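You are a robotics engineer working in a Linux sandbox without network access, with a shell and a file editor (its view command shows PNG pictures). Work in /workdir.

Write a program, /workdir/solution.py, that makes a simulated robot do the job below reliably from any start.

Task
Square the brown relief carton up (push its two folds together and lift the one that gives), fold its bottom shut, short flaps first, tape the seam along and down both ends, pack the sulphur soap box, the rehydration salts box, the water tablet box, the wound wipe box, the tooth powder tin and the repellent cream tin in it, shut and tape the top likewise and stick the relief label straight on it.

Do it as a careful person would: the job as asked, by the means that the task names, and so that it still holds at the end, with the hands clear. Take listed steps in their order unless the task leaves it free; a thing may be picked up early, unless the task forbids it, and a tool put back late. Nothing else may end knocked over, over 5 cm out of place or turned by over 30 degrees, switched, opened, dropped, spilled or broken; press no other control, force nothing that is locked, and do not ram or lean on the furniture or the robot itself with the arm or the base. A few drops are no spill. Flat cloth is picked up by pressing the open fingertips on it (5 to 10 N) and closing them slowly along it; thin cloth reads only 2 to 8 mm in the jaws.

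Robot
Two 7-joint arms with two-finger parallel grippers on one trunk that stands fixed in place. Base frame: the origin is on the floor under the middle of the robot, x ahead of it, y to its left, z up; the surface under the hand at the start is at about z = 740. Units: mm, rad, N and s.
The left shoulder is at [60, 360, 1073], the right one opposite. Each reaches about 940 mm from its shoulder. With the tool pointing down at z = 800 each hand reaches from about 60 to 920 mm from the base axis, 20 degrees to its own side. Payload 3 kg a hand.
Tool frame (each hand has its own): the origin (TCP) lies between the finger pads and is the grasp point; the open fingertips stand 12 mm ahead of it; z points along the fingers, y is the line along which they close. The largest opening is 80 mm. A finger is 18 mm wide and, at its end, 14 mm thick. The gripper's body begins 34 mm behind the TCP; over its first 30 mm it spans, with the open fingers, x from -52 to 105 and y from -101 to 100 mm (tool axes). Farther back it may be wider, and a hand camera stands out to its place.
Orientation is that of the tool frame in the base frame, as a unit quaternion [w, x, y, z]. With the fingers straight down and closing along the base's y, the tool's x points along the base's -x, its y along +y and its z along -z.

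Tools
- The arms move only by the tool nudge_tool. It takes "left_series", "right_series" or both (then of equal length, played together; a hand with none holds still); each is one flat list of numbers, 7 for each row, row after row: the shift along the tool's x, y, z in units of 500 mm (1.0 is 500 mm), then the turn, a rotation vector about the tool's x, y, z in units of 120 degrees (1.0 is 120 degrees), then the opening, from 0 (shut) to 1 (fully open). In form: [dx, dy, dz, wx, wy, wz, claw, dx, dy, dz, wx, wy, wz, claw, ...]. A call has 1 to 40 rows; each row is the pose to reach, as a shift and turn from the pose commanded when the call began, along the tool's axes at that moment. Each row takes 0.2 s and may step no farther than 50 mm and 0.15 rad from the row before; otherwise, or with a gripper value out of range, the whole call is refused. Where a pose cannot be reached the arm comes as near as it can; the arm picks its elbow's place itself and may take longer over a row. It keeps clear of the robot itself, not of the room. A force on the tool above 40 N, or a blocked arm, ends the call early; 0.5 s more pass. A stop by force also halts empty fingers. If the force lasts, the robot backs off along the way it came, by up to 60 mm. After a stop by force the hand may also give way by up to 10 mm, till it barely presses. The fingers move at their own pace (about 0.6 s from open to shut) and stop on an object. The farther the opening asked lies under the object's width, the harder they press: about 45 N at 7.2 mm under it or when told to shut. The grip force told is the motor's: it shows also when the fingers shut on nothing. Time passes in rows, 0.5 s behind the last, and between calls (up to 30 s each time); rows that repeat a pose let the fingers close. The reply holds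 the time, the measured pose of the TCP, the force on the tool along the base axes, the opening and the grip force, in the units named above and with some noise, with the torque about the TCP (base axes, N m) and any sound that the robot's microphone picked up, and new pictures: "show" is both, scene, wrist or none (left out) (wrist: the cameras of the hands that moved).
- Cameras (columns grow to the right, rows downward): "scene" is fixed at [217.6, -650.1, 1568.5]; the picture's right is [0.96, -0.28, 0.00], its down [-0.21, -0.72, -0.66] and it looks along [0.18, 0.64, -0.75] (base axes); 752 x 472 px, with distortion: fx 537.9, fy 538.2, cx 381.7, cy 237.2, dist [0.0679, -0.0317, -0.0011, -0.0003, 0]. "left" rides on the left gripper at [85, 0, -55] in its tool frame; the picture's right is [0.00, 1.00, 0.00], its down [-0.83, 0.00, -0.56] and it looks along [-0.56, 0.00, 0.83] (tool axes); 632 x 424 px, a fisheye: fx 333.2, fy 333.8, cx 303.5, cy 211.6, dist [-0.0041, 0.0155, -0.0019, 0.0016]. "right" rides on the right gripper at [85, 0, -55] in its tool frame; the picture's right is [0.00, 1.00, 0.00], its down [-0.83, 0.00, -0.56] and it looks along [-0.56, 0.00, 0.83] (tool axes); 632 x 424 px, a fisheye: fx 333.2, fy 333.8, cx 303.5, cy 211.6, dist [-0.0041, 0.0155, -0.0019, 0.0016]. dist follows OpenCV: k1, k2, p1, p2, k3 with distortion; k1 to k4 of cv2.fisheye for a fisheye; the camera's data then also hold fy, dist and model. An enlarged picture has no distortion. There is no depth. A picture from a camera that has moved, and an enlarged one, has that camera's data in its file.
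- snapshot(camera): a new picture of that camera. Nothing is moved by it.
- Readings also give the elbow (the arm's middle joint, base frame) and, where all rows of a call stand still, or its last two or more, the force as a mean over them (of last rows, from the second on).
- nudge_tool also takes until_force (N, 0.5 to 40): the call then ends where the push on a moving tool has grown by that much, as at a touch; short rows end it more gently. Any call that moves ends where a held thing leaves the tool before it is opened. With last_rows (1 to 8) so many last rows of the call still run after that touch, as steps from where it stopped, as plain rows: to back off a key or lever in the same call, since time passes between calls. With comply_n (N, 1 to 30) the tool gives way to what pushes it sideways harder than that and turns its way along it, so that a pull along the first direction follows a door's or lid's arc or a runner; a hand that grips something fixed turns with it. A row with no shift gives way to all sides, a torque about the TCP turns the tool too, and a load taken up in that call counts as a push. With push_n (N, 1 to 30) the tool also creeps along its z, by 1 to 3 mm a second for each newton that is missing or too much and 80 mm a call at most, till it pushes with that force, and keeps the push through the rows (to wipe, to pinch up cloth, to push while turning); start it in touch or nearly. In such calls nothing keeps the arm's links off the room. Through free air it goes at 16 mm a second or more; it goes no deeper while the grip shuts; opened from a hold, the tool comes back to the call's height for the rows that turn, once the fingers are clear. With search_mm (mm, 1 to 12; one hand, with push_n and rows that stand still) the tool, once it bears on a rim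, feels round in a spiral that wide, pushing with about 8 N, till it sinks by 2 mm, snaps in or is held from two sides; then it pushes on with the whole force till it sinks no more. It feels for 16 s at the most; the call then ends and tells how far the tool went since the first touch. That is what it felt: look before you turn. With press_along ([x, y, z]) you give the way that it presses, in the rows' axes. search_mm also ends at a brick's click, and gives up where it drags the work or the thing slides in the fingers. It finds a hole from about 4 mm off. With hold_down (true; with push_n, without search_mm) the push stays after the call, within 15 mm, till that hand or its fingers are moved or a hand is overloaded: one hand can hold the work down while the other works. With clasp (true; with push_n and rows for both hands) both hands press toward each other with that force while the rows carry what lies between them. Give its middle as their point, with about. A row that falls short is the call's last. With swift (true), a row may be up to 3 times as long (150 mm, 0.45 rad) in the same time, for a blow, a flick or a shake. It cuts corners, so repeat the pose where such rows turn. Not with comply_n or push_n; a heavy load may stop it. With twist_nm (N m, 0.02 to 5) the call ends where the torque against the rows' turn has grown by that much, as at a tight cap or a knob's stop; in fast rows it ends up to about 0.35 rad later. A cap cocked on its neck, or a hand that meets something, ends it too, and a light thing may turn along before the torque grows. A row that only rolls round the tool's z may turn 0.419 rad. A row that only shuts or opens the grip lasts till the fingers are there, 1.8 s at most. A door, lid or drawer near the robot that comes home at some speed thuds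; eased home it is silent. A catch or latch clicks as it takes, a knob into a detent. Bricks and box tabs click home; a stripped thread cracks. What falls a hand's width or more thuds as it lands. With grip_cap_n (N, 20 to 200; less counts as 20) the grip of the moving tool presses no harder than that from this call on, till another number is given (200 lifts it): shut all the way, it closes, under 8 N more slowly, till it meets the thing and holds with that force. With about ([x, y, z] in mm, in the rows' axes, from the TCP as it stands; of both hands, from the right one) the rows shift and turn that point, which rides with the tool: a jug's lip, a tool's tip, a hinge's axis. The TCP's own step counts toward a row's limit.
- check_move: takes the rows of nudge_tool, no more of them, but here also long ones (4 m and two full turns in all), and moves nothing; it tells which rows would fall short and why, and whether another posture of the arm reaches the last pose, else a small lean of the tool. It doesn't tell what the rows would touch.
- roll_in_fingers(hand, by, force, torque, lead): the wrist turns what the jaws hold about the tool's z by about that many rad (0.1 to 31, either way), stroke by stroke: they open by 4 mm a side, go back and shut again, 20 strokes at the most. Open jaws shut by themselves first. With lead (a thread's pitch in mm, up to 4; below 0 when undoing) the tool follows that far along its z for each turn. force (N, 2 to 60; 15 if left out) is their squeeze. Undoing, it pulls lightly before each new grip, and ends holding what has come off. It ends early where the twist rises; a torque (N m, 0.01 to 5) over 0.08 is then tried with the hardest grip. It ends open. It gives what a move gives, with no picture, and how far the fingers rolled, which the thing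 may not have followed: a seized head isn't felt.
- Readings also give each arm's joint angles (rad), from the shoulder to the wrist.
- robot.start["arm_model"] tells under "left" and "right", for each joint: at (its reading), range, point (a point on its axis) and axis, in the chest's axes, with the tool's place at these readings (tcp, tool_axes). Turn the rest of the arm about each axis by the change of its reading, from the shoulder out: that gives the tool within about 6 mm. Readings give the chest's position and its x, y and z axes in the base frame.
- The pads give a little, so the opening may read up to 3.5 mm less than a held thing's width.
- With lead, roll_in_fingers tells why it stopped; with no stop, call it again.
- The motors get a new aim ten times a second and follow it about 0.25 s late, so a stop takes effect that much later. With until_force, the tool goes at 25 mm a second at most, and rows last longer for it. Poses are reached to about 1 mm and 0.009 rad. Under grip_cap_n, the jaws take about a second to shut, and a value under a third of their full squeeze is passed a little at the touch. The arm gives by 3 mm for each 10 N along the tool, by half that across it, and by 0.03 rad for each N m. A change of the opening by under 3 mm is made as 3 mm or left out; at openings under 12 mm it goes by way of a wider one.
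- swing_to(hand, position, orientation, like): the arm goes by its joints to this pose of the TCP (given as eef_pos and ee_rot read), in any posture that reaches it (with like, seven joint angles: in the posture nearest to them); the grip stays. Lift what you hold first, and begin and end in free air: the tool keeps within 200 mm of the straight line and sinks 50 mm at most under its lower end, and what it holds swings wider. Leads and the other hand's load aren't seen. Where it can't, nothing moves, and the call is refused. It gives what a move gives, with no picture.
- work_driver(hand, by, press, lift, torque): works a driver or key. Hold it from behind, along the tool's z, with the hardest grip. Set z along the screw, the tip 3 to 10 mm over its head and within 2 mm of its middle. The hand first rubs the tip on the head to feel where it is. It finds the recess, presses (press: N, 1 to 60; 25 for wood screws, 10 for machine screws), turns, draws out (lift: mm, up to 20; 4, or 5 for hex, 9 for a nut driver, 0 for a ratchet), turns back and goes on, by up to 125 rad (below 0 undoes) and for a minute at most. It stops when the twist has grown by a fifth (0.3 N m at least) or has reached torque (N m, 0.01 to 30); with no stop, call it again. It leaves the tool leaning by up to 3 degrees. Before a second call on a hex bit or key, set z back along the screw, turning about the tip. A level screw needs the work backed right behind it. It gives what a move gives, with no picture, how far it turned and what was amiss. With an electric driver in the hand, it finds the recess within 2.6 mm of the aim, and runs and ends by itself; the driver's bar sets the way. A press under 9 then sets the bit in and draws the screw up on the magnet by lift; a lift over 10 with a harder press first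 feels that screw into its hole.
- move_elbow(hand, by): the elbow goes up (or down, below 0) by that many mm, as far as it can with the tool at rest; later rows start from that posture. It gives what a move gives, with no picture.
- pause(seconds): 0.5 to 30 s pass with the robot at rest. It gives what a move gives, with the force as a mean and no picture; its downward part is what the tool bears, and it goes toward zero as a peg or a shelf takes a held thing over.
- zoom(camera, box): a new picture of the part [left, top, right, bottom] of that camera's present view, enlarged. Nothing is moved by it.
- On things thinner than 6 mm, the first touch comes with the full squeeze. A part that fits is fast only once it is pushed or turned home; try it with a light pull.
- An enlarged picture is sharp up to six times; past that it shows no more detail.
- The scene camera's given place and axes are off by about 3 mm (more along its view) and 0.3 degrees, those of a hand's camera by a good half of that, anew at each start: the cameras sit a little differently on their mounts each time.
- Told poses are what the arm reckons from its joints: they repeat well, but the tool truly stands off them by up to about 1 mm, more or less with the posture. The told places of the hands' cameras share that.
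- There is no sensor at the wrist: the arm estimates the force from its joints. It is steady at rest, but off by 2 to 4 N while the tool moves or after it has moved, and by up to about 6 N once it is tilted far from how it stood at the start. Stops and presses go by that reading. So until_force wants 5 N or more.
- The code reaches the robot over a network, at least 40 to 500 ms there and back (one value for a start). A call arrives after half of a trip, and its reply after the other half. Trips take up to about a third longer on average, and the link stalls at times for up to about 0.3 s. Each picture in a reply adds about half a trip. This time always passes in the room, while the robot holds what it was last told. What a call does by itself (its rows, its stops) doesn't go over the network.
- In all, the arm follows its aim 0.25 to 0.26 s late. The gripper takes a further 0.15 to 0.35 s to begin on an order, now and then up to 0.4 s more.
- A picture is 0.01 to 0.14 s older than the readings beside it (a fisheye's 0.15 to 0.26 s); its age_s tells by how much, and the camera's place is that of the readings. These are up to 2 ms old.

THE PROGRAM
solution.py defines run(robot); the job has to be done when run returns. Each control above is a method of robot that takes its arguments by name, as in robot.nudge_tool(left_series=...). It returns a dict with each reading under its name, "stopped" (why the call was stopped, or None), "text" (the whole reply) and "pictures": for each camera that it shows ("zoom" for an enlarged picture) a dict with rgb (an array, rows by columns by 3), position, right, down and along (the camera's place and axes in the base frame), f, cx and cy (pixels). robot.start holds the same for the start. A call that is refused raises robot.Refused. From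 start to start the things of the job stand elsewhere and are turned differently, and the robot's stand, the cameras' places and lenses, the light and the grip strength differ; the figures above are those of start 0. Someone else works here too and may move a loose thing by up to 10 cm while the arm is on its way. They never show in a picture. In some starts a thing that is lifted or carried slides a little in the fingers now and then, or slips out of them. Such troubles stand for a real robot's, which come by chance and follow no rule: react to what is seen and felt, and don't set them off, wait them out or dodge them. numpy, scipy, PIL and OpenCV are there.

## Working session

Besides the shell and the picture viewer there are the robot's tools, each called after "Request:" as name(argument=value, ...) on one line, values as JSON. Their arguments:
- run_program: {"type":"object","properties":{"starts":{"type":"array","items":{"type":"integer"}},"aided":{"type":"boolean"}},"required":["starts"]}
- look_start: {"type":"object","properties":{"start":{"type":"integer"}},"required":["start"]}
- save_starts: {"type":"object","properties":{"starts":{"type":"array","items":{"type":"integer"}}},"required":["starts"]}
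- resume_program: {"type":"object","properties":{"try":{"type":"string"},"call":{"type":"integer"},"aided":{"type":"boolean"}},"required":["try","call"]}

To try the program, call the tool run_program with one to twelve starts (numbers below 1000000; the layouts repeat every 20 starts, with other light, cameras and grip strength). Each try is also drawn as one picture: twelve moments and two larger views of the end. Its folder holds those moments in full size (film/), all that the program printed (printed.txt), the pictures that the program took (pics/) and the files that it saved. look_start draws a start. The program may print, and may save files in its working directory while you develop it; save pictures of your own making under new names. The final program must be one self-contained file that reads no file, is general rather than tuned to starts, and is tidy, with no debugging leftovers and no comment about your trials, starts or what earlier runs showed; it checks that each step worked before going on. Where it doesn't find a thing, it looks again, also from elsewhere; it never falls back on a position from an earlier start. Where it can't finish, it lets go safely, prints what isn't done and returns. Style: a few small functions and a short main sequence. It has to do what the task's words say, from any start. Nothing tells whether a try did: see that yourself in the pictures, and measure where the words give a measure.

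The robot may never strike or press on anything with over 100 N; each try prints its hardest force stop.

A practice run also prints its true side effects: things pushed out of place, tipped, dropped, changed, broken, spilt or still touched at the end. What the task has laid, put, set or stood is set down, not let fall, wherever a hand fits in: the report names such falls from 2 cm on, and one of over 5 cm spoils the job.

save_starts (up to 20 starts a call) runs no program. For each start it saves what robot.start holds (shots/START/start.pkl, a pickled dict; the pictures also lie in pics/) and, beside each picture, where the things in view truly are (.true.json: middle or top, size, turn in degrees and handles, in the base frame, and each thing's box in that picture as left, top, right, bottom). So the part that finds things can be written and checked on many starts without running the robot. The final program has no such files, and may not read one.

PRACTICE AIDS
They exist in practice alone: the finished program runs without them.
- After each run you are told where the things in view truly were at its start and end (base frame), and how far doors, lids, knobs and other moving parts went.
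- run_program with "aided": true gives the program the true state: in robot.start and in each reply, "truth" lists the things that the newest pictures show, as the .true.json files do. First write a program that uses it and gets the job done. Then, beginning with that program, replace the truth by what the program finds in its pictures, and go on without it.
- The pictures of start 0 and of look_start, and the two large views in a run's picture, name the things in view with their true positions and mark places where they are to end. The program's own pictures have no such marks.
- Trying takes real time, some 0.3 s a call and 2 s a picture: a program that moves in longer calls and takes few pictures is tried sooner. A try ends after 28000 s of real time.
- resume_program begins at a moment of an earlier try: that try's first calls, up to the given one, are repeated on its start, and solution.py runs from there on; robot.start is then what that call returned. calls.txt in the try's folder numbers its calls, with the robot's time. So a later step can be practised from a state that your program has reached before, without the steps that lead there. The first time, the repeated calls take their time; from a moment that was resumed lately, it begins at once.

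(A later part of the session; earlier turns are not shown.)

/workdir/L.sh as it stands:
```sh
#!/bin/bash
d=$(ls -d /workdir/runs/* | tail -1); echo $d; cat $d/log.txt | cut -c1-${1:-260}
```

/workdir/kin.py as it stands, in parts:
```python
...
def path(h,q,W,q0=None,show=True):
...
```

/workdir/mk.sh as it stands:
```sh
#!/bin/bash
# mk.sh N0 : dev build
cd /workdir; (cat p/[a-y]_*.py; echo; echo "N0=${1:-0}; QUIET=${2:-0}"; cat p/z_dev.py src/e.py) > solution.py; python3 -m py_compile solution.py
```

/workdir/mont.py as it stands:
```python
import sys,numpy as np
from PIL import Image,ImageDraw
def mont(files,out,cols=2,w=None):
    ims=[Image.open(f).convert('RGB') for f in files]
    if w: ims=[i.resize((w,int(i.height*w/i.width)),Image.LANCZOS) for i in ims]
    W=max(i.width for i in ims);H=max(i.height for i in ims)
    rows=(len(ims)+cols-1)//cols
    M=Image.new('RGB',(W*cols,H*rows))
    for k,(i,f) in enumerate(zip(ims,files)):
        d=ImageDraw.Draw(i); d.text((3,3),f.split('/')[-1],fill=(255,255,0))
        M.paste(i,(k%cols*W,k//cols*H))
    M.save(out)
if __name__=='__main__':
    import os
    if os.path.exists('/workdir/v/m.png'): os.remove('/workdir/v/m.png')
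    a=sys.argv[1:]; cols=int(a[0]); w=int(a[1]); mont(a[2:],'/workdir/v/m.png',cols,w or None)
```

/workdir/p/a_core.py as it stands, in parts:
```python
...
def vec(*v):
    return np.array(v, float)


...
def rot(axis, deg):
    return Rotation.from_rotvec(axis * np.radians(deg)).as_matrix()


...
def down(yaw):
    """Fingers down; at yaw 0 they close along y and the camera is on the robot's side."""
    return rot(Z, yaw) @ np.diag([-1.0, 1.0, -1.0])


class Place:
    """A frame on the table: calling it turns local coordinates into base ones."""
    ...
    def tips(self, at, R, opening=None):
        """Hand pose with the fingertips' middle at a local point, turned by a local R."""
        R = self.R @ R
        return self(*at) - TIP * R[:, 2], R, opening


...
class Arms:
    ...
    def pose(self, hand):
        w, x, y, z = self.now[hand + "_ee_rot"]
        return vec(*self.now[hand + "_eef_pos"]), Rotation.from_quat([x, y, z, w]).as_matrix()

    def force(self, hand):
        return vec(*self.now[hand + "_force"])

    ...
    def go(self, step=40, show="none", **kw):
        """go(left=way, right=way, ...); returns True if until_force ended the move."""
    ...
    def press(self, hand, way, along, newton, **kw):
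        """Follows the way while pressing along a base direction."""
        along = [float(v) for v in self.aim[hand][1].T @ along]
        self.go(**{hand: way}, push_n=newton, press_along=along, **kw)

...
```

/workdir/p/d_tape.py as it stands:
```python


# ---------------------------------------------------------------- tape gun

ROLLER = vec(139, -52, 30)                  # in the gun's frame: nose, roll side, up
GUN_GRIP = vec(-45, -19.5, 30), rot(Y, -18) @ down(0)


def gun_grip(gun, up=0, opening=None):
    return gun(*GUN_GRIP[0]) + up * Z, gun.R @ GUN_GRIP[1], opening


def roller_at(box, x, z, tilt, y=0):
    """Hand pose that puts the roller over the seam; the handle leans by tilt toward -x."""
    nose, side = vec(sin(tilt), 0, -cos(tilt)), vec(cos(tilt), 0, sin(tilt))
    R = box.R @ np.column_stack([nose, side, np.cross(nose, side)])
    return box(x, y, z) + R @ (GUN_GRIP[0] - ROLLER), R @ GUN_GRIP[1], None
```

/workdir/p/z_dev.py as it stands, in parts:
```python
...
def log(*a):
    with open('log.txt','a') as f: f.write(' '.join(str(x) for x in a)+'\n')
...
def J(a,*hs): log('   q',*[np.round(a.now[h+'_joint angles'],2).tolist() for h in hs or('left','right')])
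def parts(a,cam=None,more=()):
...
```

```bash
cd /workdir && cat src/e.py && cat src/sq.py && cat devlib.py kin.py lay.py
```

```text
def main(a):
    b0=Place(451,-290,-90.7); b1=Place(470,-295,28-180+180)
    b0=Place(451,-290,89.3)
    def pin(b,dz=0,g=0): return (b(0,97,186.5+75+dz),b.R@down(0),g)
    W=[Place(*(b0.o+(b1.o-b0.o)*t)[:2],b0.yaw+(b1.yaw-b0.yaw)*t) for t in np.linspace(0,1,12)]
    a.go(right=[pin(b,1) for b in W]); box=b1
    a.go(right=[pin(box,0,60)]*4+[pin(box,80,60)],show='scene'); parts(a)
    def push(f,al,rho=58,out=0):
        W={}
        for h,s in HANDS:
            R=rot(X,-s*al)@down(-s*90)
            W[h]=box.tips(vec(0,s*(97+out-rho*sin(f)+3*cos(f)),186.5+rho*cos(f)+5*sin(f))+np.clip((90-f-al),-9,9)*R[:,0],R,50)
        return W
    def go(K,**kw):
        W=[push(*k) for k in K]
        a.go(left=[w['left'] for w in W],right=[w['right'] for w in W],show='scene',**kw); parts(a)
    go([(0,10,170,40),(0,25,62,30)]); J(a)
    go([(f,25) for f in [*range(0,91,10),93]]); a.wait(25)
    go([(70,25),(45,25),(30,25,80),(0,10,170,40)]); J(a)
    gun=Place(427,-651,2)
    R=rot(X,-20)@down(0)
    a.go(left=box.tips((-80,0,330),down(0),80),right=gun_grip(gun,300,60)); J(a)
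    a.go(right=[gun_grip(gun,50)]); a.go(right=gun_grip(gun),step=15); a.grip('right',0)
    a.go(right=gun_grip(gun,40),step=10); a.go(right=gun_grip(gun,250)); J(a)
    a.go(left=box.tips((-80,0,194),down(0)),step=20)
    a.press('left',[(None,None,None)]*8,-Z,14,hold_down=True,show='scene'); parts(a); J(a)
    top=189
    a.go(right=[roller_at(box,140,top+20,0,-230),roller_at(box,145,top-55,0,-130),roller_at(box,135,top-55,0)],show='scene'); J(a); parts(a,more=['gun'])
def sq(b):
    b.move(right=([403,-330,900],down(-90),80),left=([353,-60,960],down(-90),45))
    b.move(right=([403,-330,780],None))
    b.move(right=([403,-330,755],None),step=3,until_force=6)
    p=b.cmd['right'][0]+[0,0,-2]
    b.move(right=[(p,None)]*3+[(p+[-55,-10,0],None)],step=10)
    b.move(right=(p+[-50,0,130],None),show='scene'); parts(b)
    c=T(b,'brown relief carton'); Rc=rot(Z,c['yaw']+90); o=A([*c['centre'][:2],740])
    P=lambda u,v,z:o+Rc@A([u,v,z])
    RL=Rc@down(-90); RR=Rc@down(-90)
    b.move(left=(P(0,125,160),RL,45),right=(P(0,-315,160),RR,45))
    b.move(left=(P(0,125,30),RL),right=(P(0,-315,30),RR))
    b.move(left=(P(0,125,13),RL),right=(P(0,-315,13.5),RR),step=10)
    b.move(left=(P(0,112,13),RL),right=(P(0,-303,13.5),RR),step=3)
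    def arc(t,c): 
        t=np.radians(t); return (P(0,-110-190*np.cos(t)-9+c,13.5+190*(np.sin(t)-.035)),RR)
    b.move(left=(P(0,111,13),RL),right=[arc(t,8) for t in (4,6,8,10)])
    b.move(left=(P(0,117,13),RL),right=[arc(t,c) for t,c in ((13,7),(16,6),(20,4),(25,2),(30,1))])
    b.move(left=(P(0,119,13),RL),right=[arc(t,0) for t in range(35,51,5)],show='scene'); parts(b)
    return P,Rc
import numpy as np, json, cv2, sys, glob
from PIL import Image
exec(open('/workdir/src/base0.py').read().split('def run(')[0].replace("def print(*a):","def _p(*a):"))
def loadpic(f):
    f=f.replace('.png','')
    d=json.load(open(f+'.json')); d={k:(np.array(v) if isinstance(v,list) else v) for k,v in d.items()}
    d['rgb']=np.array(Image.open(f+'.png').convert('RGB')); return d
def ortho(pic,o,ex,ey,nx,ny):
    g=np.stack(np.meshgrid(np.arange(nx),np.arange(ny)),-1).astype(float)
    P=A(o)+g[...,:1]*A(ex)+g[...,1:]*A(ey)
    uv=project(pic,P.reshape(-1,3)).reshape(ny,nx,2).astype(np.float32)
    return cv2.remap(pic['rgb'],uv[...,0],uv[...,1],cv2.INTER_LINEAR)
def ray(pic,u,v):
    x=(u-pic['cx'])/pic['f']; y=(v-pic['cy'])/pic.get('fy',pic['f'])
    if pic.get('model')=='fisheye':
        d=pic['dist']; td=np.hypot(x,y)+1e-9; t=td
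        for _ in range(8): t=td/(1+t*t*(d[0]+t*t*(d[1]+t*t*(d[2]+t*t*d[3]))))
        c=A([x/td*np.sin(t),y/td*np.sin(t),np.cos(t)])
    elif 'dist' in pic:
        q=cv2.undistortPoints(A([[[x,y]]]),np.eye(3),pic['dist'])[0,0]; c=unit([*q,1])
    else: c=unit([x,y,1])
    return c[0]*pic['right']+c[1]*pic['down']+c[2]*pic['along']
def onz(pic,u,v,z):
    d=ray(pic,u,v); return pic['position']+d*(z-pic['position'][2])/d[2]
def tri(obs):
    M=np.zeros((3,3));r=np.zeros(3)
    for pic,u,v in obs:
        d=ray(pic,u,v); Q=np.eye(3)-np.outer(d,d); M+=Q; r+=Q@pic['position']
    return np.linalg.solve(M,r)
import numpy as np, pickle
from scipy.spatial.transform import Rotation as Rot
from devlib import *
S=pickle.load(open('/workdir/shots/3/start.pkl','rb')); M=S['arm_model']; CH=A(S['chest position'])
def rod(a,t):
    K=A([[0,-a[2],a[1]],[a[2],0,-a[0]],[-a[1],a[0],0]]); return np.eye(3)+np.sin(t)*K+(1-np.cos(t))*K@K
def fk(h,q):
    m=M[h]; R=np.eye(3); t=np.zeros(3); P=[];Ax=[]
    for i in range(7):
        a=unit(m['axis'][i]); p=A(m['point'][i]); P.append(R@p+t+CH); Ax.append(R@a)
        Q=rod(a,q[i]-m['at'][i]); t=t+R@(p-Q@p); R=R@Q
    return R@A(m['tcp'])+t+CH,R@A(m['tool_axes']).T,A(P),A(Ax)
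def ik(h,q,p,R,q0=None,n=30,k=.1):
    q=A(q,float); lo,hi=A(M[h]['range']).T
    for _ in range(n):
        c,Rc,P,Ax=fk(h,q); e=np.r_[(p-c)/300,Rot.from_matrix(R@Rc.T).as_rotvec()]
        J=np.vstack([np.cross(Ax,c-P).T/300,Ax.T]); Ji=J.T@np.linalg.inv(J@J.T+1e-3*np.eye(6))
        d=Ji@e
        if q0 is not None: d+=(np.eye(7)-np.linalg.pinv(J)@J)@(A(q0)-q)*k
        q=np.clip(q+np.clip(d,-.3,.3),lo,hi)
    c,Rc,P,Ax=fk(h,q)
    return q,np.linalg.norm(p-c),Rot.from_matrix(R@Rc.T).magnitude(),P
def path(h,q,W,q0=None,show=True):
    p,R=fk(h,q)[:2]; lo,hi=A(M[h]['range']).T
    for p1,R1 in W:
        p1=A(p1,float); rv=Rot.from_matrix(R.T@R1).as_rotvec(); m=int(max(1,np.linalg.norm(p1-p)/40,np.linalg.norm(rv)/.15))
        for j in range(1,m+1): q,e,er,P=ik(h,q,p+(p1-p)*j/m,R@Rot.from_rotvec(rv*j/m).as_matrix(),q0,n=4 if j<m else 12)
        p,R=p1,R1
        if show: print(h[0],p1.round(),'q',q.round(2),'marg',np.minimum(q-lo,hi-q).min().round(2),'err',round(e),round(er,2),'elb',P[3].round(),'wr',P[4].round())
    return q
import json,glob,pickle,numpy as np
L={}
for s in range(20):
    d={}
    fs=glob.glob(f'shots/{s}/pics/*.true.json')+glob.glob(f'runs/007_start{s}/pics/*.true.json')
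    for f in fs:
        for t in json.load(open(f))['things']: d.setdefault(t['name'],t)
    for f in glob.glob(f'runs/0*_start{s}/truth.json'): d.update(json.load(open(f)))
    L[s]=d
if __name__=='__main__':
  for s,d in L.items():
    f=lambda n:(f"{d[n]['centre'][0]:4.0f},{d[n]['centre'][1]:4.0f},{d[n]['yaw']:4.0f}" if n in d else '      -       ')
    g=lambda n:(f"{d[n]['centre'][0]:4.0f},{d[n]['centre'][1]:4.0f}" if n in d else '    -    ')
    print(f'{s:2d} C',f('brown relief carton'),'G',f('red tape gun'),'F',f('label feeder'),'L',f('carton leaflet'),'|',' '.join(g(n) for n in('sulphur soap box','rehydration salts box','water tablet box','wound wipe box','tooth powder tin','repellent cream tin')))
```

View /workdir/start0/pics/000_scene.png

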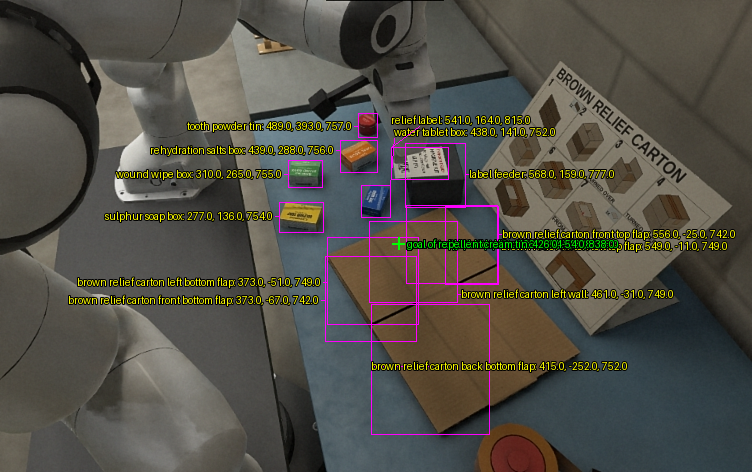

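```bash
cd /workdir && ls runs/035_start8 runs/035_start8/pics && cat runs/035_start8/log.txt | cut -c1-250 && python3 lay.py && cat src/gun.py
```

```text
runs/035_start8:
calls.txt
film
film.png
log.txt
pics
printed.txt
solution.py

runs/035_start8/pics:
091_scene.json
091_scene.png
093_scene.json
093_scene.png
094_scene.json
094_scene.png
095_scene.json
095_scene.png
098_scene.json
098_scene.png
107_scene.json
107_scene.png
108_scene.json
108_scene.png
109_scene.json
109_scene.png
62[394] r[425,-209,1002] F[1,0,2] w3.1 
63[396] r[425,-210,1080] F[2,0,-1] 
   T C[426,-208,881] y-152 t90 | I[472,-293,921] | fbf 0 | ftf -1 | kbf 0 | kw 88 | lbf 90 | lw 92 | rbf 89 | rw 92
64[400] l[404,-168,994] F[1,0,0] r[537,-421,995] F[0,0,1] 
   T C[426,-208,881] y-152 t90 | I[472,-293,921] | fbf 0 | ftf -1 | kbf 0 | ktf 1 | kw 88 | lbf 90 | lw 92 | rbf 89 | rw 92
   q [0.48, 0.22, 0.5, 2.19, -0.17, 0.33, 0.02] [1.48, -0.52, -1.63, 2.18, -0.16, 1.19, -2.06]
65[403] l[455,-262,945] F[-1,2,5] r[488,-328,944] F[2,-2,6] 
   T C[427,-208,881] y-152 t90 | I[472,-293,921] | fbf 89 | ftf -0 | kbf 90 | ktf 1 | kw 88 | lbf 90 | lw 92 | rbf 90 | rw 92
67[432] l[400,-161,1106] F[0,0,0] r[541,-429,1105] F[1,0,0] 
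   T C[427,-207,881] y-152 t90 | I[472,-293,921] | fbf 53 | ftf 0 | kbf 54 | kw 88 | lbf 90 | lw 92 | rbf 89 | rw 92
   q [0.49, 0.12, 0.52, 1.89, -0.06, 0.97, -0.05] [1.15, -0.47, -1.19, 2.12, -0.28, 1.31, -1.95]
68[437] l[401,-322,1083] F[0,0,0] r[391,-658,1072] F[2,0,-2] 
69[438] l[400,-332,1082] F[2,0,1] r[382,-672,1070] F[1,0,-2] 
   q [1.01, 0.92, 0.28, 0.65, -0.23, 1.59, 1.67] [0.1, -0.63, -0.9, 2.54, -0.36, 0.82, -0.56]
70[440] r[380,-673,820] F[2,-1,0] 
71[441] r[380,-673,769] F[2,0,-1] 
72[444] r[380,-672,769] F[2,1,-1] w22.0 
73[445] r[380,-673,809] F[2,0,-6] w22.0 
74[447] r[381,-673,1019] F[2,0,-5] w22.0 
   q [1.01, 0.95, 0.28, 0.61, -0.22, 1.61, 1.66] [0.13, -0.54, -0.98, 2.62, -0.34, 0.66, -0.61]
75[449] l[401,-332,949] F[0,-2,6] 
76[452] l[401,-332,941] F[0,1,14] 
   T C[426,-207,881] y-152 t90 | I[472,-292,921] | fbf 90 | kbf 90 | kw 88 | lbf 90 | rbf 90 | rw 92
   q [0.96, 0.9, 0.27, 1.06, -0.22, 1.21, 1.7] [0.13, -0.54, -0.98, 2.62, -0.34, 0.66, -0.61]
77[458] r[685,-451,1116] F[0,0,-2] w22.0 
   77 TEXT ['right hand out of reach, approached as far as the arm can: row 15 (row 15: the arm is stretched; short by 29.0 mm and 0.122 rad)']
TROUBLE a pose was out of reach
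 0 C  465, -46, -77 G  439,-458,   0 F  568, 159,-101 L       -        |  277, 136  439, 288  438, 141  310, 265  489, 393  588, 337
 1 C  435,-172, -69 G       -        F  481,  63, -82 L       -        |  281, 138  449, 249  356, 186  327,  39  361, 314  643, 242
 2 C  474,-235, -77 G       -        F  683, -25, -92 L       -        |  457, 142  481,  11  581, 120  442, -72  666,  91  728, 169
 3 C  403, -85, -90 G  427,-501,   2 F  544, 116, -90 L  757,-180, -90 |  290, 134  424, 316  286, 251  397, 193  543, 265  629, 251
 4 C  419,-103, -78 G  579,-460, -22 F       -        L       -        |  507, 180  381, 215  541, 299  458,  77  673, 247  759, 245
 5 C  608, -55,-125 G  616,-495,  -2 F  710, 172, -87 L       -        |  442, 136  575, 217  455, 317  585, 325  568, 133  714, 349
 6 C  471,-220, -70 G       -        F  666,   1,-103 L       -        |  389,  59  509,  73  388, 179  517, -34  718, 177  639, 122
 7 C  403, -85, -90 G  427,-501,   2 F  544, 116, -90 L  757,-180, -90 |  428, 329  383, 220  270, 140  401,  85  337, 305  646, 223
 8 C  403,-235, -90 G       -        F  544, -34, -90 L  757,-330, -90 |  279, -74  400,  62  271, 114  604, 161  418, 173  504, 170
 9 C  503,-135, -90 G  527,-551,   2 F  644,  66, -90 L  857,-230, -90 |  462, 265  531, 170  424, 130  452,  12  566, 250  664, 230
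10 C  463,-234, -61 G       -        F  613,  16, -82 L       -        |  334, -41  566, 240  351, 184  458, 172  400,  43  672, 155
11 C  376,-173, -92 G  427,-551,   2 F  544,  66, -90 L  757,-230, -90 |  291,  48  373, 207  249, 248  373,  17  618, 247  496, 250
12 C  436,-162,-105 G       -        F  536,  60, -88 L  772,-321,-101 |  505, 200  337, 177  254, 208  309,  56  648, 189  421, 210
13 C  499,-118, -80 G  537,-512, -16 F  656, 103, -81 L       -        |  387,  60  722, 307  386, 143  536,  74  534, 289  521, 176
14 C  543, -70, -82 G  604,-487,  30 F  661, 179, -75 L       -        |  427, 424  501, 317  416, 283  517, 197  652, 412  611, 332
15 C  530,-264, -79 G       -        F       -        L       -        |  396,-105  766, 114  514, 139  490, -62  489, 224  605, 232
16 C  644, -76, -95 G  577,-501,   2 F  694, 116, -90 L       -        |  534,  99  445, 315  413, 216  596, 334  714, 231  731, 310
17 C  387,-175, -90 G  427,-601,   2 F  544,  16, -90 L  757,-280, -90 |  297, 211  501, 220  307,  50  411, 142  292, 140  548, 134
18 C  528,-201, -65 G       -        F       -        L       -        |  488, 115  755, 233  507, 254  603,  31  610, 198  790, 125
19 C  601,-200,-100 G  613,-582,  12 F       -        L       -        |  514,  -3  614, -23  674, 210  609,  98  481,  86  803, 138
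sd=lambda a:np.sin(np.radians(a)); cd=lambda a:np.cos(np.radians(a))
ROLLER=A([139,-52,30.])
def pickgun(b,g,ga=-45,phi=0,flip=False):
    Rg=rot(Z,g['yaw']); o=A([*g['centre'][:2],740])
    gp=A([ga,-19.5,30.]); Rt=rot(Y,-phi)@down(180 if flip else 0)
    p=o+Rg@gp; R=Rg@Rt
    b.move(right=[(p+[0,0,150],R,60),(p+[0,0,50],R)])
    b.move(right=(p,R),step=15)
    b.move(right=[(p,R,0)]*5)
    b.move(right=(p+[0,0,40],R),step=10,show='both'); parts(b,True)
    return gp,Rt
def gunpose(grip,roller,Rg):
    gp,Rt=grip
    return A(roller,float)+Rg@(gp-ROLLER),Rg@Rt
def RG(psi):
    a=A([sd(psi),0,-cd(psi)]); r=A([cd(psi),0,sd(psi)]); return np.column_stack([a,r,np.cross(a,r)])
```

View /workdir/runs/035_start8/pics/108_scene.png

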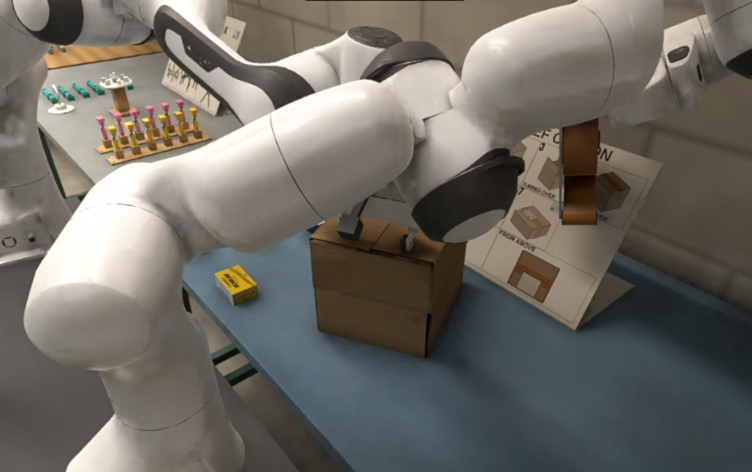

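```bash
cd /workdir && for r in 020 022 023 026 027; do echo "=== $r"; awk '/^def main/,0' runs/${r}_start8/solution.py; done; ls runs
```

```text
=== 020
def main(b):
    o=A([357,-246,740.]); Rc=rot(Z,-1)
    P=lambda u,v,z:o+Rc@A([u,v,z])
    RL=Rc@down(-90); RR=Rc@down(90)
    def dia(t,g,al,ar,vb,c=0,zb=0):
        g0=np.degrees(np.arctan2(190*sd(t),220+190*cd(t))); e=max(0,g0-g)
        L=A([vb+220*cd(e),zb+2+220*sd(e)]); R=A([vb-190*cd(t-e),zb+2+190*sd(t-e)])
        l=(P(0,L[0]+(9-c)*cd(al),L[1]-9*sd(al)+11),Rc@rot(X,-al)@down(-90))
        r=(P(0,R[0]-(9-c)*cd(ar),R[1]-9*sd(ar)+5),Rc@rot(X,ar)@down(90))
        return l,r
    def go(K,**kw):
        W=[dia(*k) for k in K]
        b.move(left=[w[0] for w in W],right=[w[1] for w in W],show='scene',**kw); parts(b)
    k=lambda t:(t,11,max(0,t-75)*.3,max(0,t-75)*.15,-110-(t-30)*.7)
    go([k(t) for t in (114,118,122,126)])
    b.r.pause(seconds=30)
    go([k(t) for t in range(122,101,-4)])
    go([k(t) for t in range(98,85,-4)])
    pl,pr=b.cmd['left'][0],b.cmd['right'][0]
    b.move(left=(pl+[0,60,60],None),right=(pr+[0,-40,60],None),show='scene'); parts(b)
    for i in range(4):
        b.last=b.r.pause(seconds=5*2**min(i,2)); see(b)
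=== 022
def main(b):
    def hands(mid,Q,gap,al=90,g=60):
        out={}
        for h,s in(('left',1),('right',-1)):
            R=Q@rot(X,-s*al)@down(s*90)
            out[h]=(mid+Q@A([0,s*gap/2,0])-R[:,2]*12,R,g)
        return out
    mid=(b.cmd['left'][0]+b.cmd['right'][0])/2; Rc=rot(Z,-1); Q=Rc@rot(Y,-90)
    for h,w in hands(mid,Q,218).items(): b.cmd[h]=w[:2]
    mid=A([490,-290,945.])
    b.move(**hands(mid,Q,218))
    b.move(**hands(mid,Rc,218),show='scene'); parts(b); J(b)
    mid[2]=885
    b.move(**hands(mid,Rc,218),step=10)
    b.move(**hands(mid-[0,0,15],Rc,218),step=3,until_force=6)
    mid=(b.cmd['left'][0]+b.cmd['right'][0])/2
    b.move(**hands(mid,Rc,280),step=8,show='scene'); parts(b)
    c=T(b,'brown relief carton'); o=A(c['centre'])+Rc@A([96,0,45.5]); print(o)
    def push(f,al,rho=42,out=0):
        W={}
        for h,s in(('left',1),('right',-1)):
            R=Rc@rot(X,-s*al)@DOWN
            W[h]=(o+Rc@A([24,s*(113+out-rho*sd(f)),rho*cd(f)])-s*14*R[:,1]-12*R[:,2],R,0)
        return W
    def go(K,**kw):
        W=[push(*k) for k in K]
        b.move(left=[w['left'] for w in W],right=[w['right'] for w in W],show='both',**kw); parts(b)
    b.move(**hands(mid+[0,0,100],Rc,320))
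    go([(0,75,42,40)]); J(b)
    go([(f,max(35,75-f*.6)) for f in range(0,46,15)])
    go([(f,max(35,75-f*.6)) for f in range(60,91,15)])
    go([(f,35) for f in (100,110)])
    go([(f,32) for f in (118,125)])
    b.r.pause(seconds=30)
    go([(90,35),(60,40),(30,50,60),(0,50,100,60)])
    b.r.pause(seconds=10); see(b)
=== 023
def main(b):
    def hands(mid,Q,gap,al=90,g=60):
        out={}
        for h,s in(('left',1),('right',-1)):
            R=Q@rot(X,-s*al)@down(s*90)
            out[h]=(mid+Q@A([0,s*gap/2,0])-R[:,2]*12,R,g)
        return out
    mid=(b.cmd['left'][0]+b.cmd['right'][0])/2; Rc=rot(Z,-1); Q=Rc@rot(Y,-90)
    Rc=rot(Z,-1.3); o=A([453,-289.5,926.5])
    def push(f,al,rho=42,out=0):
        W={}
        for h,s in(('left',1),('right',-1)):
            R=Rc@rot(X,-s*al)@DOWN
            W[h]=(o+Rc@A([24,s*(113+out-rho*sd(f)),rho*cd(f)])-s*14*R[:,1]-12*R[:,2],R,0)
        return W
    def go(K,**kw):
        W=[push(*k) for k in K]
        b.move(left=[w['left'] for w in W],right=[w['right'] for w in W],show='both',**kw); parts(b)
    b.move(**hands(mid+[0,0,100],Rc,320))
    go([(0,75,42,40)]); J(b)
    go([(f,max(35,75-f*.6)) for f in range(0,46,15)])
    go([(f,max(35,75-f*.6)) for f in range(60,91,15)])
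    go([(f,35) for f in (100,110)])
    go([(f,32) for f in (118,125)])
    b.r.pause(seconds=30)
    go([(90,35),(60,40),(30,50,60),(0,50,100,60)])
    b.r.pause(seconds=10); see(b)
=== 026
def main(b):
    Rc=rot(Z,-1.5); o=A([452,-289.5,926.5])
    def push(f,al,rho=42,out=0):
        W={}
        for h,s in(('left',1),('right',-1)):
            R=Rc@rot(X,-s*al)@DOWN
            W[h]=(o+Rc@A([24,s*(113+out-rho*sd(f)),rho*cd(f)])-s*14*R[:,1]-12*R[:,2],R,0)
        return W
    def go(K,**kw):
        W=[push(*k) for k in K]
        b.move(left=[w['left'] for w in W],right=[w['right'] for w in W],show='scene',**kw); parts(b)
    for top,n in ((125,4),(135,0),(135,1),(145,0),(145,1),(155,1)):
        print('fold',top,n*30)
        go([(30,45,60),(60,40),(90,35),(110,35),(120,32)]+[(f,min(32,32-(f-125)*.6)) for f in range(125,top+1,5)])
        for i in range(n): b.r.pause(seconds=30)
        go([(120,32),(90,35),(60,40),(30,45,60)])
=== 027
def main(b):
    o=A([451,-290,926.5]); 
    def pin(o,yaw,dz=0,g=0): return (o+rot(Z,yaw)@A([-97,0,75+dz]),down(90+yaw),g)
    b.move(left=(A([478,-130,1060]),None),right=(A([475,-450,1060]),None))
    b.move(left=([420,50,1150],DOWN,60),right=pin(o,-.7,120,60)); J(b)
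    b.move(right=pin(o,-.7,0,60)); b.move(right=[pin(o,-.7)]*5,show='scene'); parts(b)
    o2=A([450,-270,926.5]); y2=-80
    b.move(right=[pin(o+(o2-o)*t,-.7+(y2+.7)*t,1) for t in np.linspace(0,1,12)],show='scene'); parts(b); J(b)
    b.move(right=[pin(o2,y2,0,60)]*4+[pin(o2,y2,80,60)],show='scene'); parts(b)
    o=o2; Rc=rot(Z,90+y2)
    def push(f,al,rho=58,out=0):
        W={}
        for h,s in(('left',1),('right',-1)):
            R=Rc@rot(X,-s*al)@down(-s*90)
            W[h]=(o+Rc@A([0,s*(97+out-rho*sd(f)+3*cd(f)),rho*cd(f)+5*sd(f)])+np.clip((90-f-al),-9,9)*R[:,0]-12*R[:,2],R,50)
        return W
    def go(K,**kw):
        W=[push(*k) for k in K]
        b.move(left=[w['left'] for w in W],right=[w['right'] for w in W],show='scene',**kw); parts(b)
    go([(0,10,170,40),(0,25,62,30)]); J(b)
    go([(f,25) for f in range(0,31,10)])
    go([(f,25) for f in range(40,61,10)])
    go([(f,25) for f in (70,80)])
    go([(f,25) for f in (85,90)])
    go([(f,25) for f in (93,)])
    b.r.pause(seconds=30)
    go([(70,25),(45,25),(30,25,80),(0,10,170,40)])
002_start3
003_start3
004_start3
005_start3
006_start4
007_start0
007_start1
007_start2
007_start3
007_start4
007_start5
007_start6
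007_start7
007_start8
007_start9
008_start8
009_start8
010_start8
011_start8
012_start3
013_start3
014_start3
015_start8
016_start8
017_start8
018_start8
019_start8
020_start8
021_start8
022_start8
023_start8
024_start8
025_start8
026_start8
027_start8
028_start8
029_start8
030_start8
031_start8
032_start8
033_start8
034_start10
034_start11
034_start12
034_start13
034_start14
034_start15
034_start16
034_start17
034_start18
034_start19
035_start8
```

```bash
cd /workdir && awk '/^def main/,0' runs/033_start8/solution.py; cat runs/033_start8/log.txt | cut -c1-200 | tail -30; cat > /tmp/k.py <<'E'
import sys; sys.path.insert(0,'/workdir')
from kin import *
exec(open('/workdir/p/a_core.py').read()); exec(open('/workdir/p/d_tape.py').read())
box=Place(474,-291,28); top=189
q=[0.13, -0.54, -0.98, 2.62, -0.34, 0.66, -0.61]
W=[roller_at(box,40,top+10,0,-220),roller_at(box,140,top-55,-5,-140),roller_at(box,135,top-55,-10,0),roller_at(box,117,top+10,-10),roller_at(box,0,top+8,10),roller_at(box,-100,top+8,35),roller_at(box,-120,top-55,48)]
path('right',q,[w[:2] for w in W])
E
python3 /tmp/k.py
```

```text
def main(b):
    o=A([450,-270,929.5]); Rc=rot(Z,10); C=lambda *v:o+Rc@A(v,float)
    grip=(A([-45,-19.5,30.]),rot(Y,-18)@DOWN)
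    G=lambda x,z,psi,y=0:gunpose(grip,C(x,y,z),Rc@RG(psi))
    b.cmd['right']=G(-90,9,30)[:2]
    def st(x,z,psi=-15,step=4,**kw):
        b.move(right=G(x,z,psi),step=step,**kw); print('     ',x,z,psi,'F',(Rc.T@b.force('right')).round(1),'M',(Rc.T@A(b.last['right_torque'])).round(2))
    swing(b,'left',C(85,150,90),Rc@down(0),[-.5,.5,-.2,1.8,0,1,0])
    b.move(left=(C(85,0,50),None,80))
    b.move(left=(C(85,0,4),None),step=6,show='both'); J(b); parts(b,True)
    st(-103,9,42,8); J(b)
    for x,z in ((-110,8),(-116,3),(-119,-4),(-120,-12),(-120,-25)): st(x,z,46)
    st(-120,-55,46,show='both'); J(b); parts(b,True)
    for psi in (40,35,30): st(-120,-55,psi,show='scene')
   T C [440.0, -181.0, 881.0] yaw -173.0 tilt 90 | fbf 90 | kbf 90 | kw 90 | lbf 90 | lw 90 | rbf 90 | red tape gun [335.0, -288.0, 1087.0] 10.0 90 [307.0, 125.0, 58.0] | relief label [516.0, -34.0, 8
[530] r [250, -305, 1096] e[-1, 0, 0] 0.02 F[2, 1, 5] w22.3 g30.0 
   TEXT ['heard: rip']
      -103 9 42 F [1.7 0.7 4.7] M [ 0.02 -0.32  0.26]
   q [0.766, 0.932, 0.265, 0.998, -0.225, 1.237, 1.173] [-0.559, -0.916, -0.25, 3.033, 0.843, 1.894, 0.106]
[532] r [236, -307, 1090] e[2, 1, 1] 0.01 F[2, 2, 7] w22.0 g30.2 
      -110 8 46 F [2.5 1.4 7.3] M [-0.13 -0.08  0.12]
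[533] r [236, -307, 1090] e[8, 2, 6] 0.01 F[2, 2, 7] w22.0 g30.2 
   TEXT ["right hand out of reach, approached as far as the arm can: row 1 (row 1: the arm would meet the robot's body; short by 4.0 mm and 0.0 rad)"]
      -116 3 46 F [2.7 1.6 6.8] M [-0.05 -0.09  0.18]
[534] r [236, -307, 1090] e[11, 3, 13] 0.01 F[2, 2, 7] w22.0 g30.1 
   TEXT ["right hand out of reach, approached as far as the arm can: row 1 (row 1: the arm would meet the robot's body; short by 4.0 mm and 0.0 rad)"]
      -119 -4 46 F [2.8 2.  6.8] M [-0.12 -0.09  0.11]
[535] r [236, -307, 1090] e[12, 3, 21] 0.01 F[2, 3, 7] w22.0 g30.3 
   TEXT ["right hand out of reach, approached as far as the arm can: row 1 (row 1: the arm would meet the robot's body; short by 3.0 mm and 0.0 rad)"]
      -120 -12 46 F [2.7 2.2 6.9] M [-0.13 -0.07  0.06]
[536] r [236, -307, 1090] e[12, 3, 34] 0.01 F[2, 2, 7] w22.0 g30.1 
   TEXT ["right hand out of reach, approached as far as the arm can: row 1 (row 1: the arm would meet the robot's body; short by 4.0 mm and 0.0 rad)"]
      -120 -25 46 F [2.6 1.6 6.9] M [-0.11 -0.09  0.13]
[536] r [236, -307, 1090] e[12, 3, 64] 0.01 F[2, 2, 7] w22.0 g30.0 
   TEXT ["right hand out of reach, approached as far as the arm can: row 1 (row 1: the arm would meet the robot's body; short by 4.0 mm and 0.0 rad)"]
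      -120 -55 46 F [2.7 1.3 6.9] M [-0.06 -0.11  0.17]
   q [0.766, 0.932, 0.265, 0.998, -0.225, 1.236, 1.173] [-0.991, -0.911, 0.094, 3.035, 0.883, 2.157, -0.164]
   T C [440.0, -181.0, 881.0] yaw -173.0 tilt 90 | fbf 90 | ftf -0 | kbf 90 | ktf 2 | kw 90 | lw 90 | rbf 90 | red tape gun [278.0, -298.0, 1073.0] 10.0 90 [307.0, 125.0, 58.0] | relief label [516.0, 
[538] r [236, -308, 1090] e[-4, -1, 53] 0.11 F[2, 0, 9] w22.0 g29.9 
   TEXT ["right hand out of reach, approached as far as the arm can: row 2 (row 2: the arm would meet the robot's body; short by 7.0 mm and 0.017 rad)", 'the right upper arm leant on something, up to 
      -120 -55 40 F [ 2.3 -0.7  9.2] M [ 0.03 -0.25  0.22]
[540] r [242, -309, 1088] e[-12, -5, 44] 0.20 F[1, 1, 9] w22.6 g30.4 in row 5 (right hand): the force on the tool passed its limit at 47 N (t
   TEXT ['the right upper arm leant on something, up to 17 N']
HALT stopped in row 5 (right hand): the force on the tool passed its limit at 47 N (the readings are from after the stop); the commanded pose is now the measured one
r [ 641. -451. 1123.] q [-0.08  0.85 -0.67  1.02  1.24  2.51  0.78] marg 0.62 err 0 0.0 elb [ 335. -433. 1234.] wr [ 670. -637. 1247.]
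r [ 706. -326. 1054.] q [ 0.05  0.99 -0.58  0.93  1.36  2.32  0.98] marg 0.74 err 0 0.0 elb [ 364. -391. 1189.] wr [ 736. -516. 1171.]
r [ 650. -198. 1050.] q [ 0.41  0.72 -0.64  1.44  1.28  2.12  0.96] marg 1.01 err 0 0.0 elb [ 316. -303. 1267.] wr [ 689. -382. 1172.]
r [ 634. -206. 1115.] q [ 0.43  0.6  -0.67  1.47  1.25  2.16  1.03] marg 0.96 err 0 0.0 elb [ 292. -311. 1298.] wr [ 670. -394. 1233.]
r [ 474. -291. 1124.] q [ 0.58  0.   -0.84  2.15  0.89  1.92  0.57] marg 0.89 err 0 0.0 elb [ 140. -381. 1389.] wr [ 494. -477. 1248.]
r [ 316. -375. 1106.] q [ 0.35 -0.57 -0.93  2.59  0.54  1.81  0.23] marg 0.45 err 0 0.0 elb [ -38. -466. 1366.] wr [ 308. -572. 1214.]
r [ 267. -401. 1021.] q [ 0.36 -0.51 -1.18  2.72  0.37  1.73 -0.19] marg 0.32 err 0 0.0 elb [ -31. -476. 1364.] wr [ 260. -597. 1131.]
```

```bash
cd /workdir && cp src/e.py src/e2.py && cat > src/e.py <<'E'
def main(a):
    box=Place(474,-291,28); top=189.5
    a.aim['left']=(*a.pose('left'),80)
    G=lambda x,z,t,y=0:roller_at(box,x,top+z,t,y)
    def st(way,step=8,**kw):
        a.go(right=[G(*w) for w in way],step=step,**kw); log('     ',way[-1],'F',(box.R.T@a.force('right')).round(1),'M',(box.R.T@vec(*a.now['right_torque'])).round(2))
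    st([(40,10,0,-220),(140,-55,-5,-140),(135,-55,-10)],40)
    st([(118,-55,-10)],4)
    st([(118,-10,-10),(117,6,-10),(116,12,-10),(112,16,-10),(106,17,-10),(100,9,-8),(10,9,10)],show='scene'); parts(a,more=['gun'])
    a.go(left=[box.tips((-80,0,top+30),down(0)),box.tips((-40,170,top+100),rot(X,-20)@down(0))])
    st([(-90,9,35)],10)
    R=rot(X,-15)@down(0)
    a.go(left=[box.tips((85,150,top+70),R),box.tips((85,0,top+40),R)])
    a.go(left=box.tips((85,0,top+14),R),step=10)
    a.press('left',[(None,None,None)]*8,-Z,14,hold_down=True,show='scene'); parts(a); J(a)
    st([(-103,9,42),(-110,8,46),(-116,3,46),(-119,-4,46),(-119,-12,46)])
    st([(-119,-55,46)],show='both'); J(a); parts(a,more=['gun'])
    for t in (40,35,30): st([(-119,-55,t)],show='scene')
    st([(-150,-55,30)],show='scene'); parts(a,more=['gun','tape'])
E
./mk.sh 76
```

```text
(no output)
```

Request:
resume_program(try="035_start8", call=76, aided=true)

```text
start 8: the program ran to its end; ended at 468 s after 4 calls; force stops 0; side effects: relief carton back bottom is still touched; relief carton front bottom is still touched; relief gun is still touched; picture: runs/036_start8/film.png
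truly, at the start (base frame, mm): brown relief carton middle [403.0, -235.0, 742.0], turned -90.0 degrees; sulphur soap box middle [279.0, -74.0, 754.0], turned 87.0 degrees; brown relief carton inside top [363.0, -235.0, 838.0], turned -90.0 degrees; rehydration salts box middle [400.0, 62.0, 756.0], turned -102.0 degrees; water tablet box middle [271.0, 114.0, 752.0], turned 140.0 degrees; wound wipe box middle [604.0, 161.0, 755.0], turned -171.0 degrees; tooth powder tin middle [418.0, 173.0, 757.0], turned -168.0 degrees; repellent cream tin middle [504.0, 170.0, 754.0], turned 111.0 degrees; relief label middle [516.0, -34.0, 815.0], turned -90.0 degrees; carton leaflet middle [757.0, -330.0, 873.0], turned -90.0 degrees; label feeder middle [544.0, -34.0, 777.0], turned -90.0 degrees; brown relief carton back top flap middle [497.0, -425.0, 752.0], turned to 0.0 degrees (shut 90.0, open 0.0); brown relief carton left top flap middle [493.0, -220.0, 749.0], turned to 0.0 degrees (shut 90.0, open 0.0); brown relief carton right top flap middle [493.0, -440.0, 745.0], turned to -0.0 degrees (shut 90.0, open 0.0); brown relief carton front top flap middle [497.0, -235.0, 742.0], turned to 0.0 degrees (shut 90.0, open 0.0); brown relief carton back wall middle [403.0, -425.0, 752.0], turned to 178.0 degrees (shut 90.0, open 0.0)
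truly, at the end (base frame, mm): brown relief carton middle [426.0, -207.0, 881.0], turned -152.0 degrees; sulphur soap box middle [279.0, -74.0, 754.0], turned 87.0 degrees; brown relief carton inside top [472.0, -292.0, 921.0], turned -152.0 degrees; rehydration salts box middle [400.0, 62.0, 756.0], turned -102.0 degrees; water tablet box middle [271.0, 114.0, 752.0], turned 140.0 degrees; wound wipe box middle [604.0, 161.0, 755.0], turned -171.0 degrees; tooth powder tin middle [418.0, 173.0, 757.0], turned -168.0 degrees; repellent cream tin middle [504.0, 170.0, 754.0], turned 111.0 degrees; relief label middle [516.0, -34.0, 815.0], turned -90.0 degrees; brown relief carton right bottom flap middle [418.0, -320.0, 923.0], turned to 90.6 degrees (shut 90.0, open 0.0); brown relief carton right wall middle [376.0, -344.0, 881.0], turned to 91.7 degrees (shut 90.0, open 0.0); red tape gun middle [538.0, -256.0, 1086.0], turned 30.0 degrees; brown relief carton front bottom flap middle [449.0, -249.0, 927.0], turned to 90.3 degrees (shut 90.0, open 0.0); brown relief carton back bottom flap middle [500.0, -332.0, 927.0], turned to 90.3 degrees (shut 90.0, open 0.0); brown relief carton back wall middle [523.0, -375.0, 881.0], turned to 88.3 degrees (shut 90.0, open 0.0); brown relief carton left bottom flap middle [532.0, -262.0, 923.0], turned to 90.6 degrees (shut 90.0, open 0.0)
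truly, parts that move: brown relief carton back top flap turns from 90 (shut) to 0 (open) degrees: 0 at the start, 0 to 0.9 on the way, 0.9 at the end; brown relief carton left top flap turns from 90 (shut) to 0 (open) degrees: 0 at the start, 0 to 0 on the way, 0 at the end; brown relief carton right top flap turns from 90 (shut) to 0 (open) degrees: -0 at the start, -0 to -0 on the way, -0 at the end; brown relief carton front top flap turns from 90 (shut) to 0 (open) degrees: 0 at the start, -1.1 to 0.6 on the way, 0.4 at the end; brown relief carton back wall turns from 90 (shut) to 0 (open) degrees: 178 at the start, 88.1 to 178 on the way, 88.3 at the end; brown relief carton right bottom flap turns from 90 (shut) to 0 (open) degrees: 89.1 at the start, 89.1 to 90.6 on the way, 90.6 at the end; brown relief carton left bottom flap turns from 90 (shut) to 0 (open) degrees: 90 at the start, 89.8 to 90.6 on the way, 90.6 at the end; brown relief carton back bottom flap turns from 90 (shut) to 0 (open) degrees: 0.3 at the start, 0.3 to 90.3 on the way, 90.3 at the end
```

```bash
cd /workdir && ./L.sh
```

```text
/workdir/runs/036_start8
77[459] r[651,-198,1051] F[0,-1,-1] w22.0 
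      (135, -55, -10) F [-0.5 -0.7 -0.6] M [-0.08  0.13  0.1 ]
78[461] r[637,-205,1051] F[5,2,0] w22.0 
      (118, -55, -10) F [ 5.6 -0.7 -0.5] M [ 0.15 -0.74  0.23]
79[467] r[518,-267,1131] F[5,2,26] w22.0 
   79 TEXT ['right hand out of reach, approached as far as the arm can: row 29 (row 29: the arm would meet the other arm; short by 7.0 mm and 0.017 rad)', 'heard: rip, rip, rip']
TROUBLE a pose was out of reach
```

```bash
cd /workdir && python3 - <<'E'
s=open('src/e.py').read()
s=s.replace("(100,9,-8),(10,9,10)]","(100,9,-8),(80,9,-5)]")
s=s.replace("st([(-90,9,35)],10)","st([(0,9,10),(-70,9,30)],10)")
s=s.replace("""R=rot(X,-15)@down(0)
    a.go(left=[box.tips((85,150,top+70),R),box.tips((85,0,top+40),R)])
    a.go(left=box.tips((85,0,top+14),R),step=10)""","""R=rot(X,-20)@down(-90)
    a.go(left=[box.tips((85,150,top+70),R,30),box.tips((75,30,top+40),R,30)])
    a.go(left=box.tips((75,30,top+8),R),step=10)""")
open('src/e.py','w').write(s)
E
./mk.sh 76
```

```text
(no output)
```

Request:
resume_program(try="035_start8", call=76, aided=true)

```text
start 8: the program ran to its end; ended at 494 s after 14 calls; force stops 0; side effects: relief carton front bottom is still touched; relief gun is still touched; picture: runs/037_start8/film.png
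truly, at the start (base frame, mm): brown relief carton middle [403.0, -235.0, 742.0], turned -90.0 degrees; sulphur soap box middle [279.0, -74.0, 754.0], turned 87.0 degrees; brown relief carton inside top [363.0, -235.0, 838.0], turned -90.0 degrees; rehydration salts box middle [400.0, 62.0, 756.0], turned -102.0 degrees; water tablet box middle [271.0, 114.0, 752.0], turned 140.0 degrees; wound wipe box middle [604.0, 161.0, 755.0], turned -171.0 degrees; tooth powder tin middle [418.0, 173.0, 757.0], turned -168.0 degrees; repellent cream tin middle [504.0, 170.0, 754.0], turned 111.0 degrees; relief label middle [516.0, -34.0, 815.0], turned -90.0 degrees; carton leaflet middle [757.0, -330.0, 873.0], turned -90.0 degrees; label feeder middle [544.0, -34.0, 777.0], turned -90.0 degrees; brown relief carton back top flap middle [497.0, -425.0, 752.0], turned to 0.0 degrees (shut 90.0, open 0.0); brown relief carton left top flap middle [493.0, -220.0, 749.0], turned to 0.0 degrees (shut 90.0, open 0.0); brown relief carton right top flap middle [493.0, -440.0, 745.0], turned to -0.0 degrees (shut 90.0, open 0.0); brown relief carton front top flap middle [497.0, -235.0, 742.0], turned to 0.0 degrees (shut 90.0, open 0.0); brown relief carton back wall middle [403.0, -425.0, 752.0], turned to 178.0 degrees (shut 90.0, open 0.0)
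truly, at the end (base frame, mm): brown relief carton middle [427.0, -209.0, 881.0], turned -152.0 degrees; sulphur soap box middle [279.0, -74.0, 754.0], turned 87.0 degrees; brown relief carton inside top [473.0, -294.0, 921.0], turned -152.0 degrees; rehydration salts box middle [400.0, 62.0, 756.0], turned -102.0 degrees; water tablet box middle [271.0, 114.0, 752.0], turned 140.0 degrees; wound wipe box middle [604.0, 161.0, 755.0], turned -171.0 degrees; tooth powder tin middle [418.0, 173.0, 757.0], turned -168.0 degrees; repellent cream tin middle [504.0, 170.0, 754.0], turned 111.0 degrees; relief label middle [516.0, -34.0, 815.0], turned -90.0 degrees; brown relief carton left bottom flap middle [532.0, -264.0, 923.0], turned to 90.3 degrees (shut 90.0, open 0.0); red tape gun middle [330.0, -370.0, 1049.0], turned 21.0 degrees; brown relief carton left wall middle [574.0, -240.0, 881.0], turned to 91.7 degrees (shut 90.0, open 0.0); brown relief carton front bottom flap middle [450.0, -251.0, 927.0], turned to 90.3 degrees (shut 90.0, open 0.0); brown relief carton back bottom flap middle [501.0, -334.0, 927.0], turned to 90.3 degrees (shut 90.0, open 0.0); brown relief carton right bottom flap middle [419.0, -321.0, 923.0], turned to 90.5 degrees (shut 90.0, open 0.0); brown relief carton back wall middle [524.0, -377.0, 881.0], turned to 88.3 degrees (shut 90.0, open 0.0)
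truly, parts that move: brown relief carton back top flap turns from 90 (shut) to 0 (open) degrees: 0 at the start, 0 to 0 on the way, 0 at the end; brown relief carton left top flap turns from 90 (shut) to 0 (open) degrees: 0 at the start, 0 to 0 on the way, 0 at the end; brown relief carton right top flap turns from 90 (shut) to 0 (open) degrees: -0 at the start, -0 to -0 on the way, -0 at the end; brown relief carton front top flap turns from 90 (shut) to 0 (open) degrees: 0 at the start, 0 to 0.3 on the way, 0.3 at the end; brown relief carton back wall turns from 90 (shut) to 0 (open) degrees: 178 at the start, 88.3 to 178 on the way, 88.3 at the end; brown relief carton right bottom flap turns from 90 (shut) to 0 (open) degrees: 90 at the start, 90 to 90.5 on the way, 90.5 at the end; brown relief carton right wall turns from 90 (shut) to 0 (open) degrees: 91.7 at the start, 91.7 to 91.7 on the way, 91.7 at the end; brown relief carton front bottom flap turns from 90 (shut) to 0 (open) degrees: 90.2 at the start, 90.2 to 90.3 on the way, 90.3 at the end
```

```bash
cd /workdir && ./L.sh; ls runs/037*/pics/*.png
```

```text
/workdir/runs/037_start8
77[459] r[651,-198,1050] F[0,-1,0] w22.0 
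      (135, -55, -10) F [-0.6 -0.5 -0.5] M [-0.1   0.13  0.12]
78[461] r[637,-205,1051] F[5,2,0] w22.0 
      (118, -55, -10) F [ 5.6 -0.7 -0.3] M [ 0.15 -0.79  0.24]
79[465] r[589,-230,1125] F[2,1,16] w22.0 
   79 TEXT ['heard: rip, rip']
      (80, 9, -5) F [ 2.5 -0.1 16.3] M [0.02 0.72 0.17]
   T C[427,-207,881] y-152 t90 | I[472,-293,921] | fbf 90 | kbf 90 | kw 88 | lbf 90 | rbf 90 | red tape gun [599,-224,1076] y-154 t90  | rw 92
80[467] l[358,-155,1032] F[2,-1,-1] 
81[473] r[357,-353,1115] F[2,1,4] w22.9 
   81 TEXT ['heard: rip, rip, rip, rip']
      (-70, 9, 30) F [2.7 0.  3.7] M [-0.02 -0.09  0.21]
82[478] l[524,-225,971] F[2,0,-1] 
83[479] l[525,-225,943] F[2,0,7] 
84[482] l[525,-226,943] F[2,0,13] 
   T C[427,-209,881] y-152 t90 | I[473,-294,921] | fbf 90 | kbf 90 | kw 88 | lbf 90 | lw 92 | rbf 90
   q [0.63, 0.62, 0.3, 1.66, -0.19, 0.55, -0.09] [-0.92, -0.28, 0.36, 2.46, 0.8, 2.08, 0.01]
85[485] r[272,-398,1072] F[0,-1,12] w24.5 
   85 TEXT ['heard: rip, rip, rip']
      (-119, -12, 46) F [-0.5 -0.7 12.1] M [-0.08 -0.87  0.23]
86[487] r[273,-398,1029] F[-1,1,12] w31.6 
   86 TEXT ['heard: rip']
      (-119, -55, 46) F [-0.5  1.  12.3] M [-0.17 -1.47  0.23]
   q [0.63, 0.62, 0.3, 1.66, -0.19, 0.55, -0.09] [-0.96, -0.2, 0.18, 2.66, 0.59, 1.96, -0.56]
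   T C[427,-209,881] y-152 t90 | I[473,-294,921] | fbf 90 | kbf 90 | kw 88 | lbf 90 | lw 92 | rbf 90 | red tape gun [316,-376,1032] y24 t82 
87[489] r[287,-391,1039] F[-2,1,14] w32.9 
      (-119, -55, 40) F [-1.2  2.1 13.5] M [-0.1  -1.59  0.08]
88[490] r[300,-384,1048] F[-2,0,14] w33.8 
      (-119, -55, 35) F [-1.7  0.6 14.1] M [-0.03 -1.75  0.11]
89[492] r[314,-377,1054] F[-2,0,16] w35.0 
      (-119, -55, 30) F [-2.   1.3 15.8] M [-0.18 -2.18  0.02]
90[493] r[288,-391,1054] F[3,2,14] w35.0 
      (-150, -55, 30) F [ 3.4  0.7 13.9] M [ 0.01 -2.    0.31]
   T C[427,-209,881] y-152 t90 | I[473,-294,921] | fbf 90 | kbf 90 | kw 88 | lbf 90 | lw 92 | rbf 90 | red tape gun [330,-370,1049] y21 t79 
runs/037_start8/pics/110_scene.png
runs/037_start8/pics/113_scene.png
runs/037_start8/pics/118_scene.png
runs/037_start8/pics/120_right.png
runs/037_start8/pics/120_scene.png
runs/037_start8/pics/121_scene.png
runs/037_start8/pics/122_scene.png
runs/037_start8/pics/123_scene.png
runs/037_start8/pics/124_scene.png
```

```bash
cd /workdir && d=runs/037_start8/pics; python3 mont.py 2 750 $d/113_scene.png $d/118_scene.png $d/120_scene.png $d/124_scene.png
```

```text
(no output)
```

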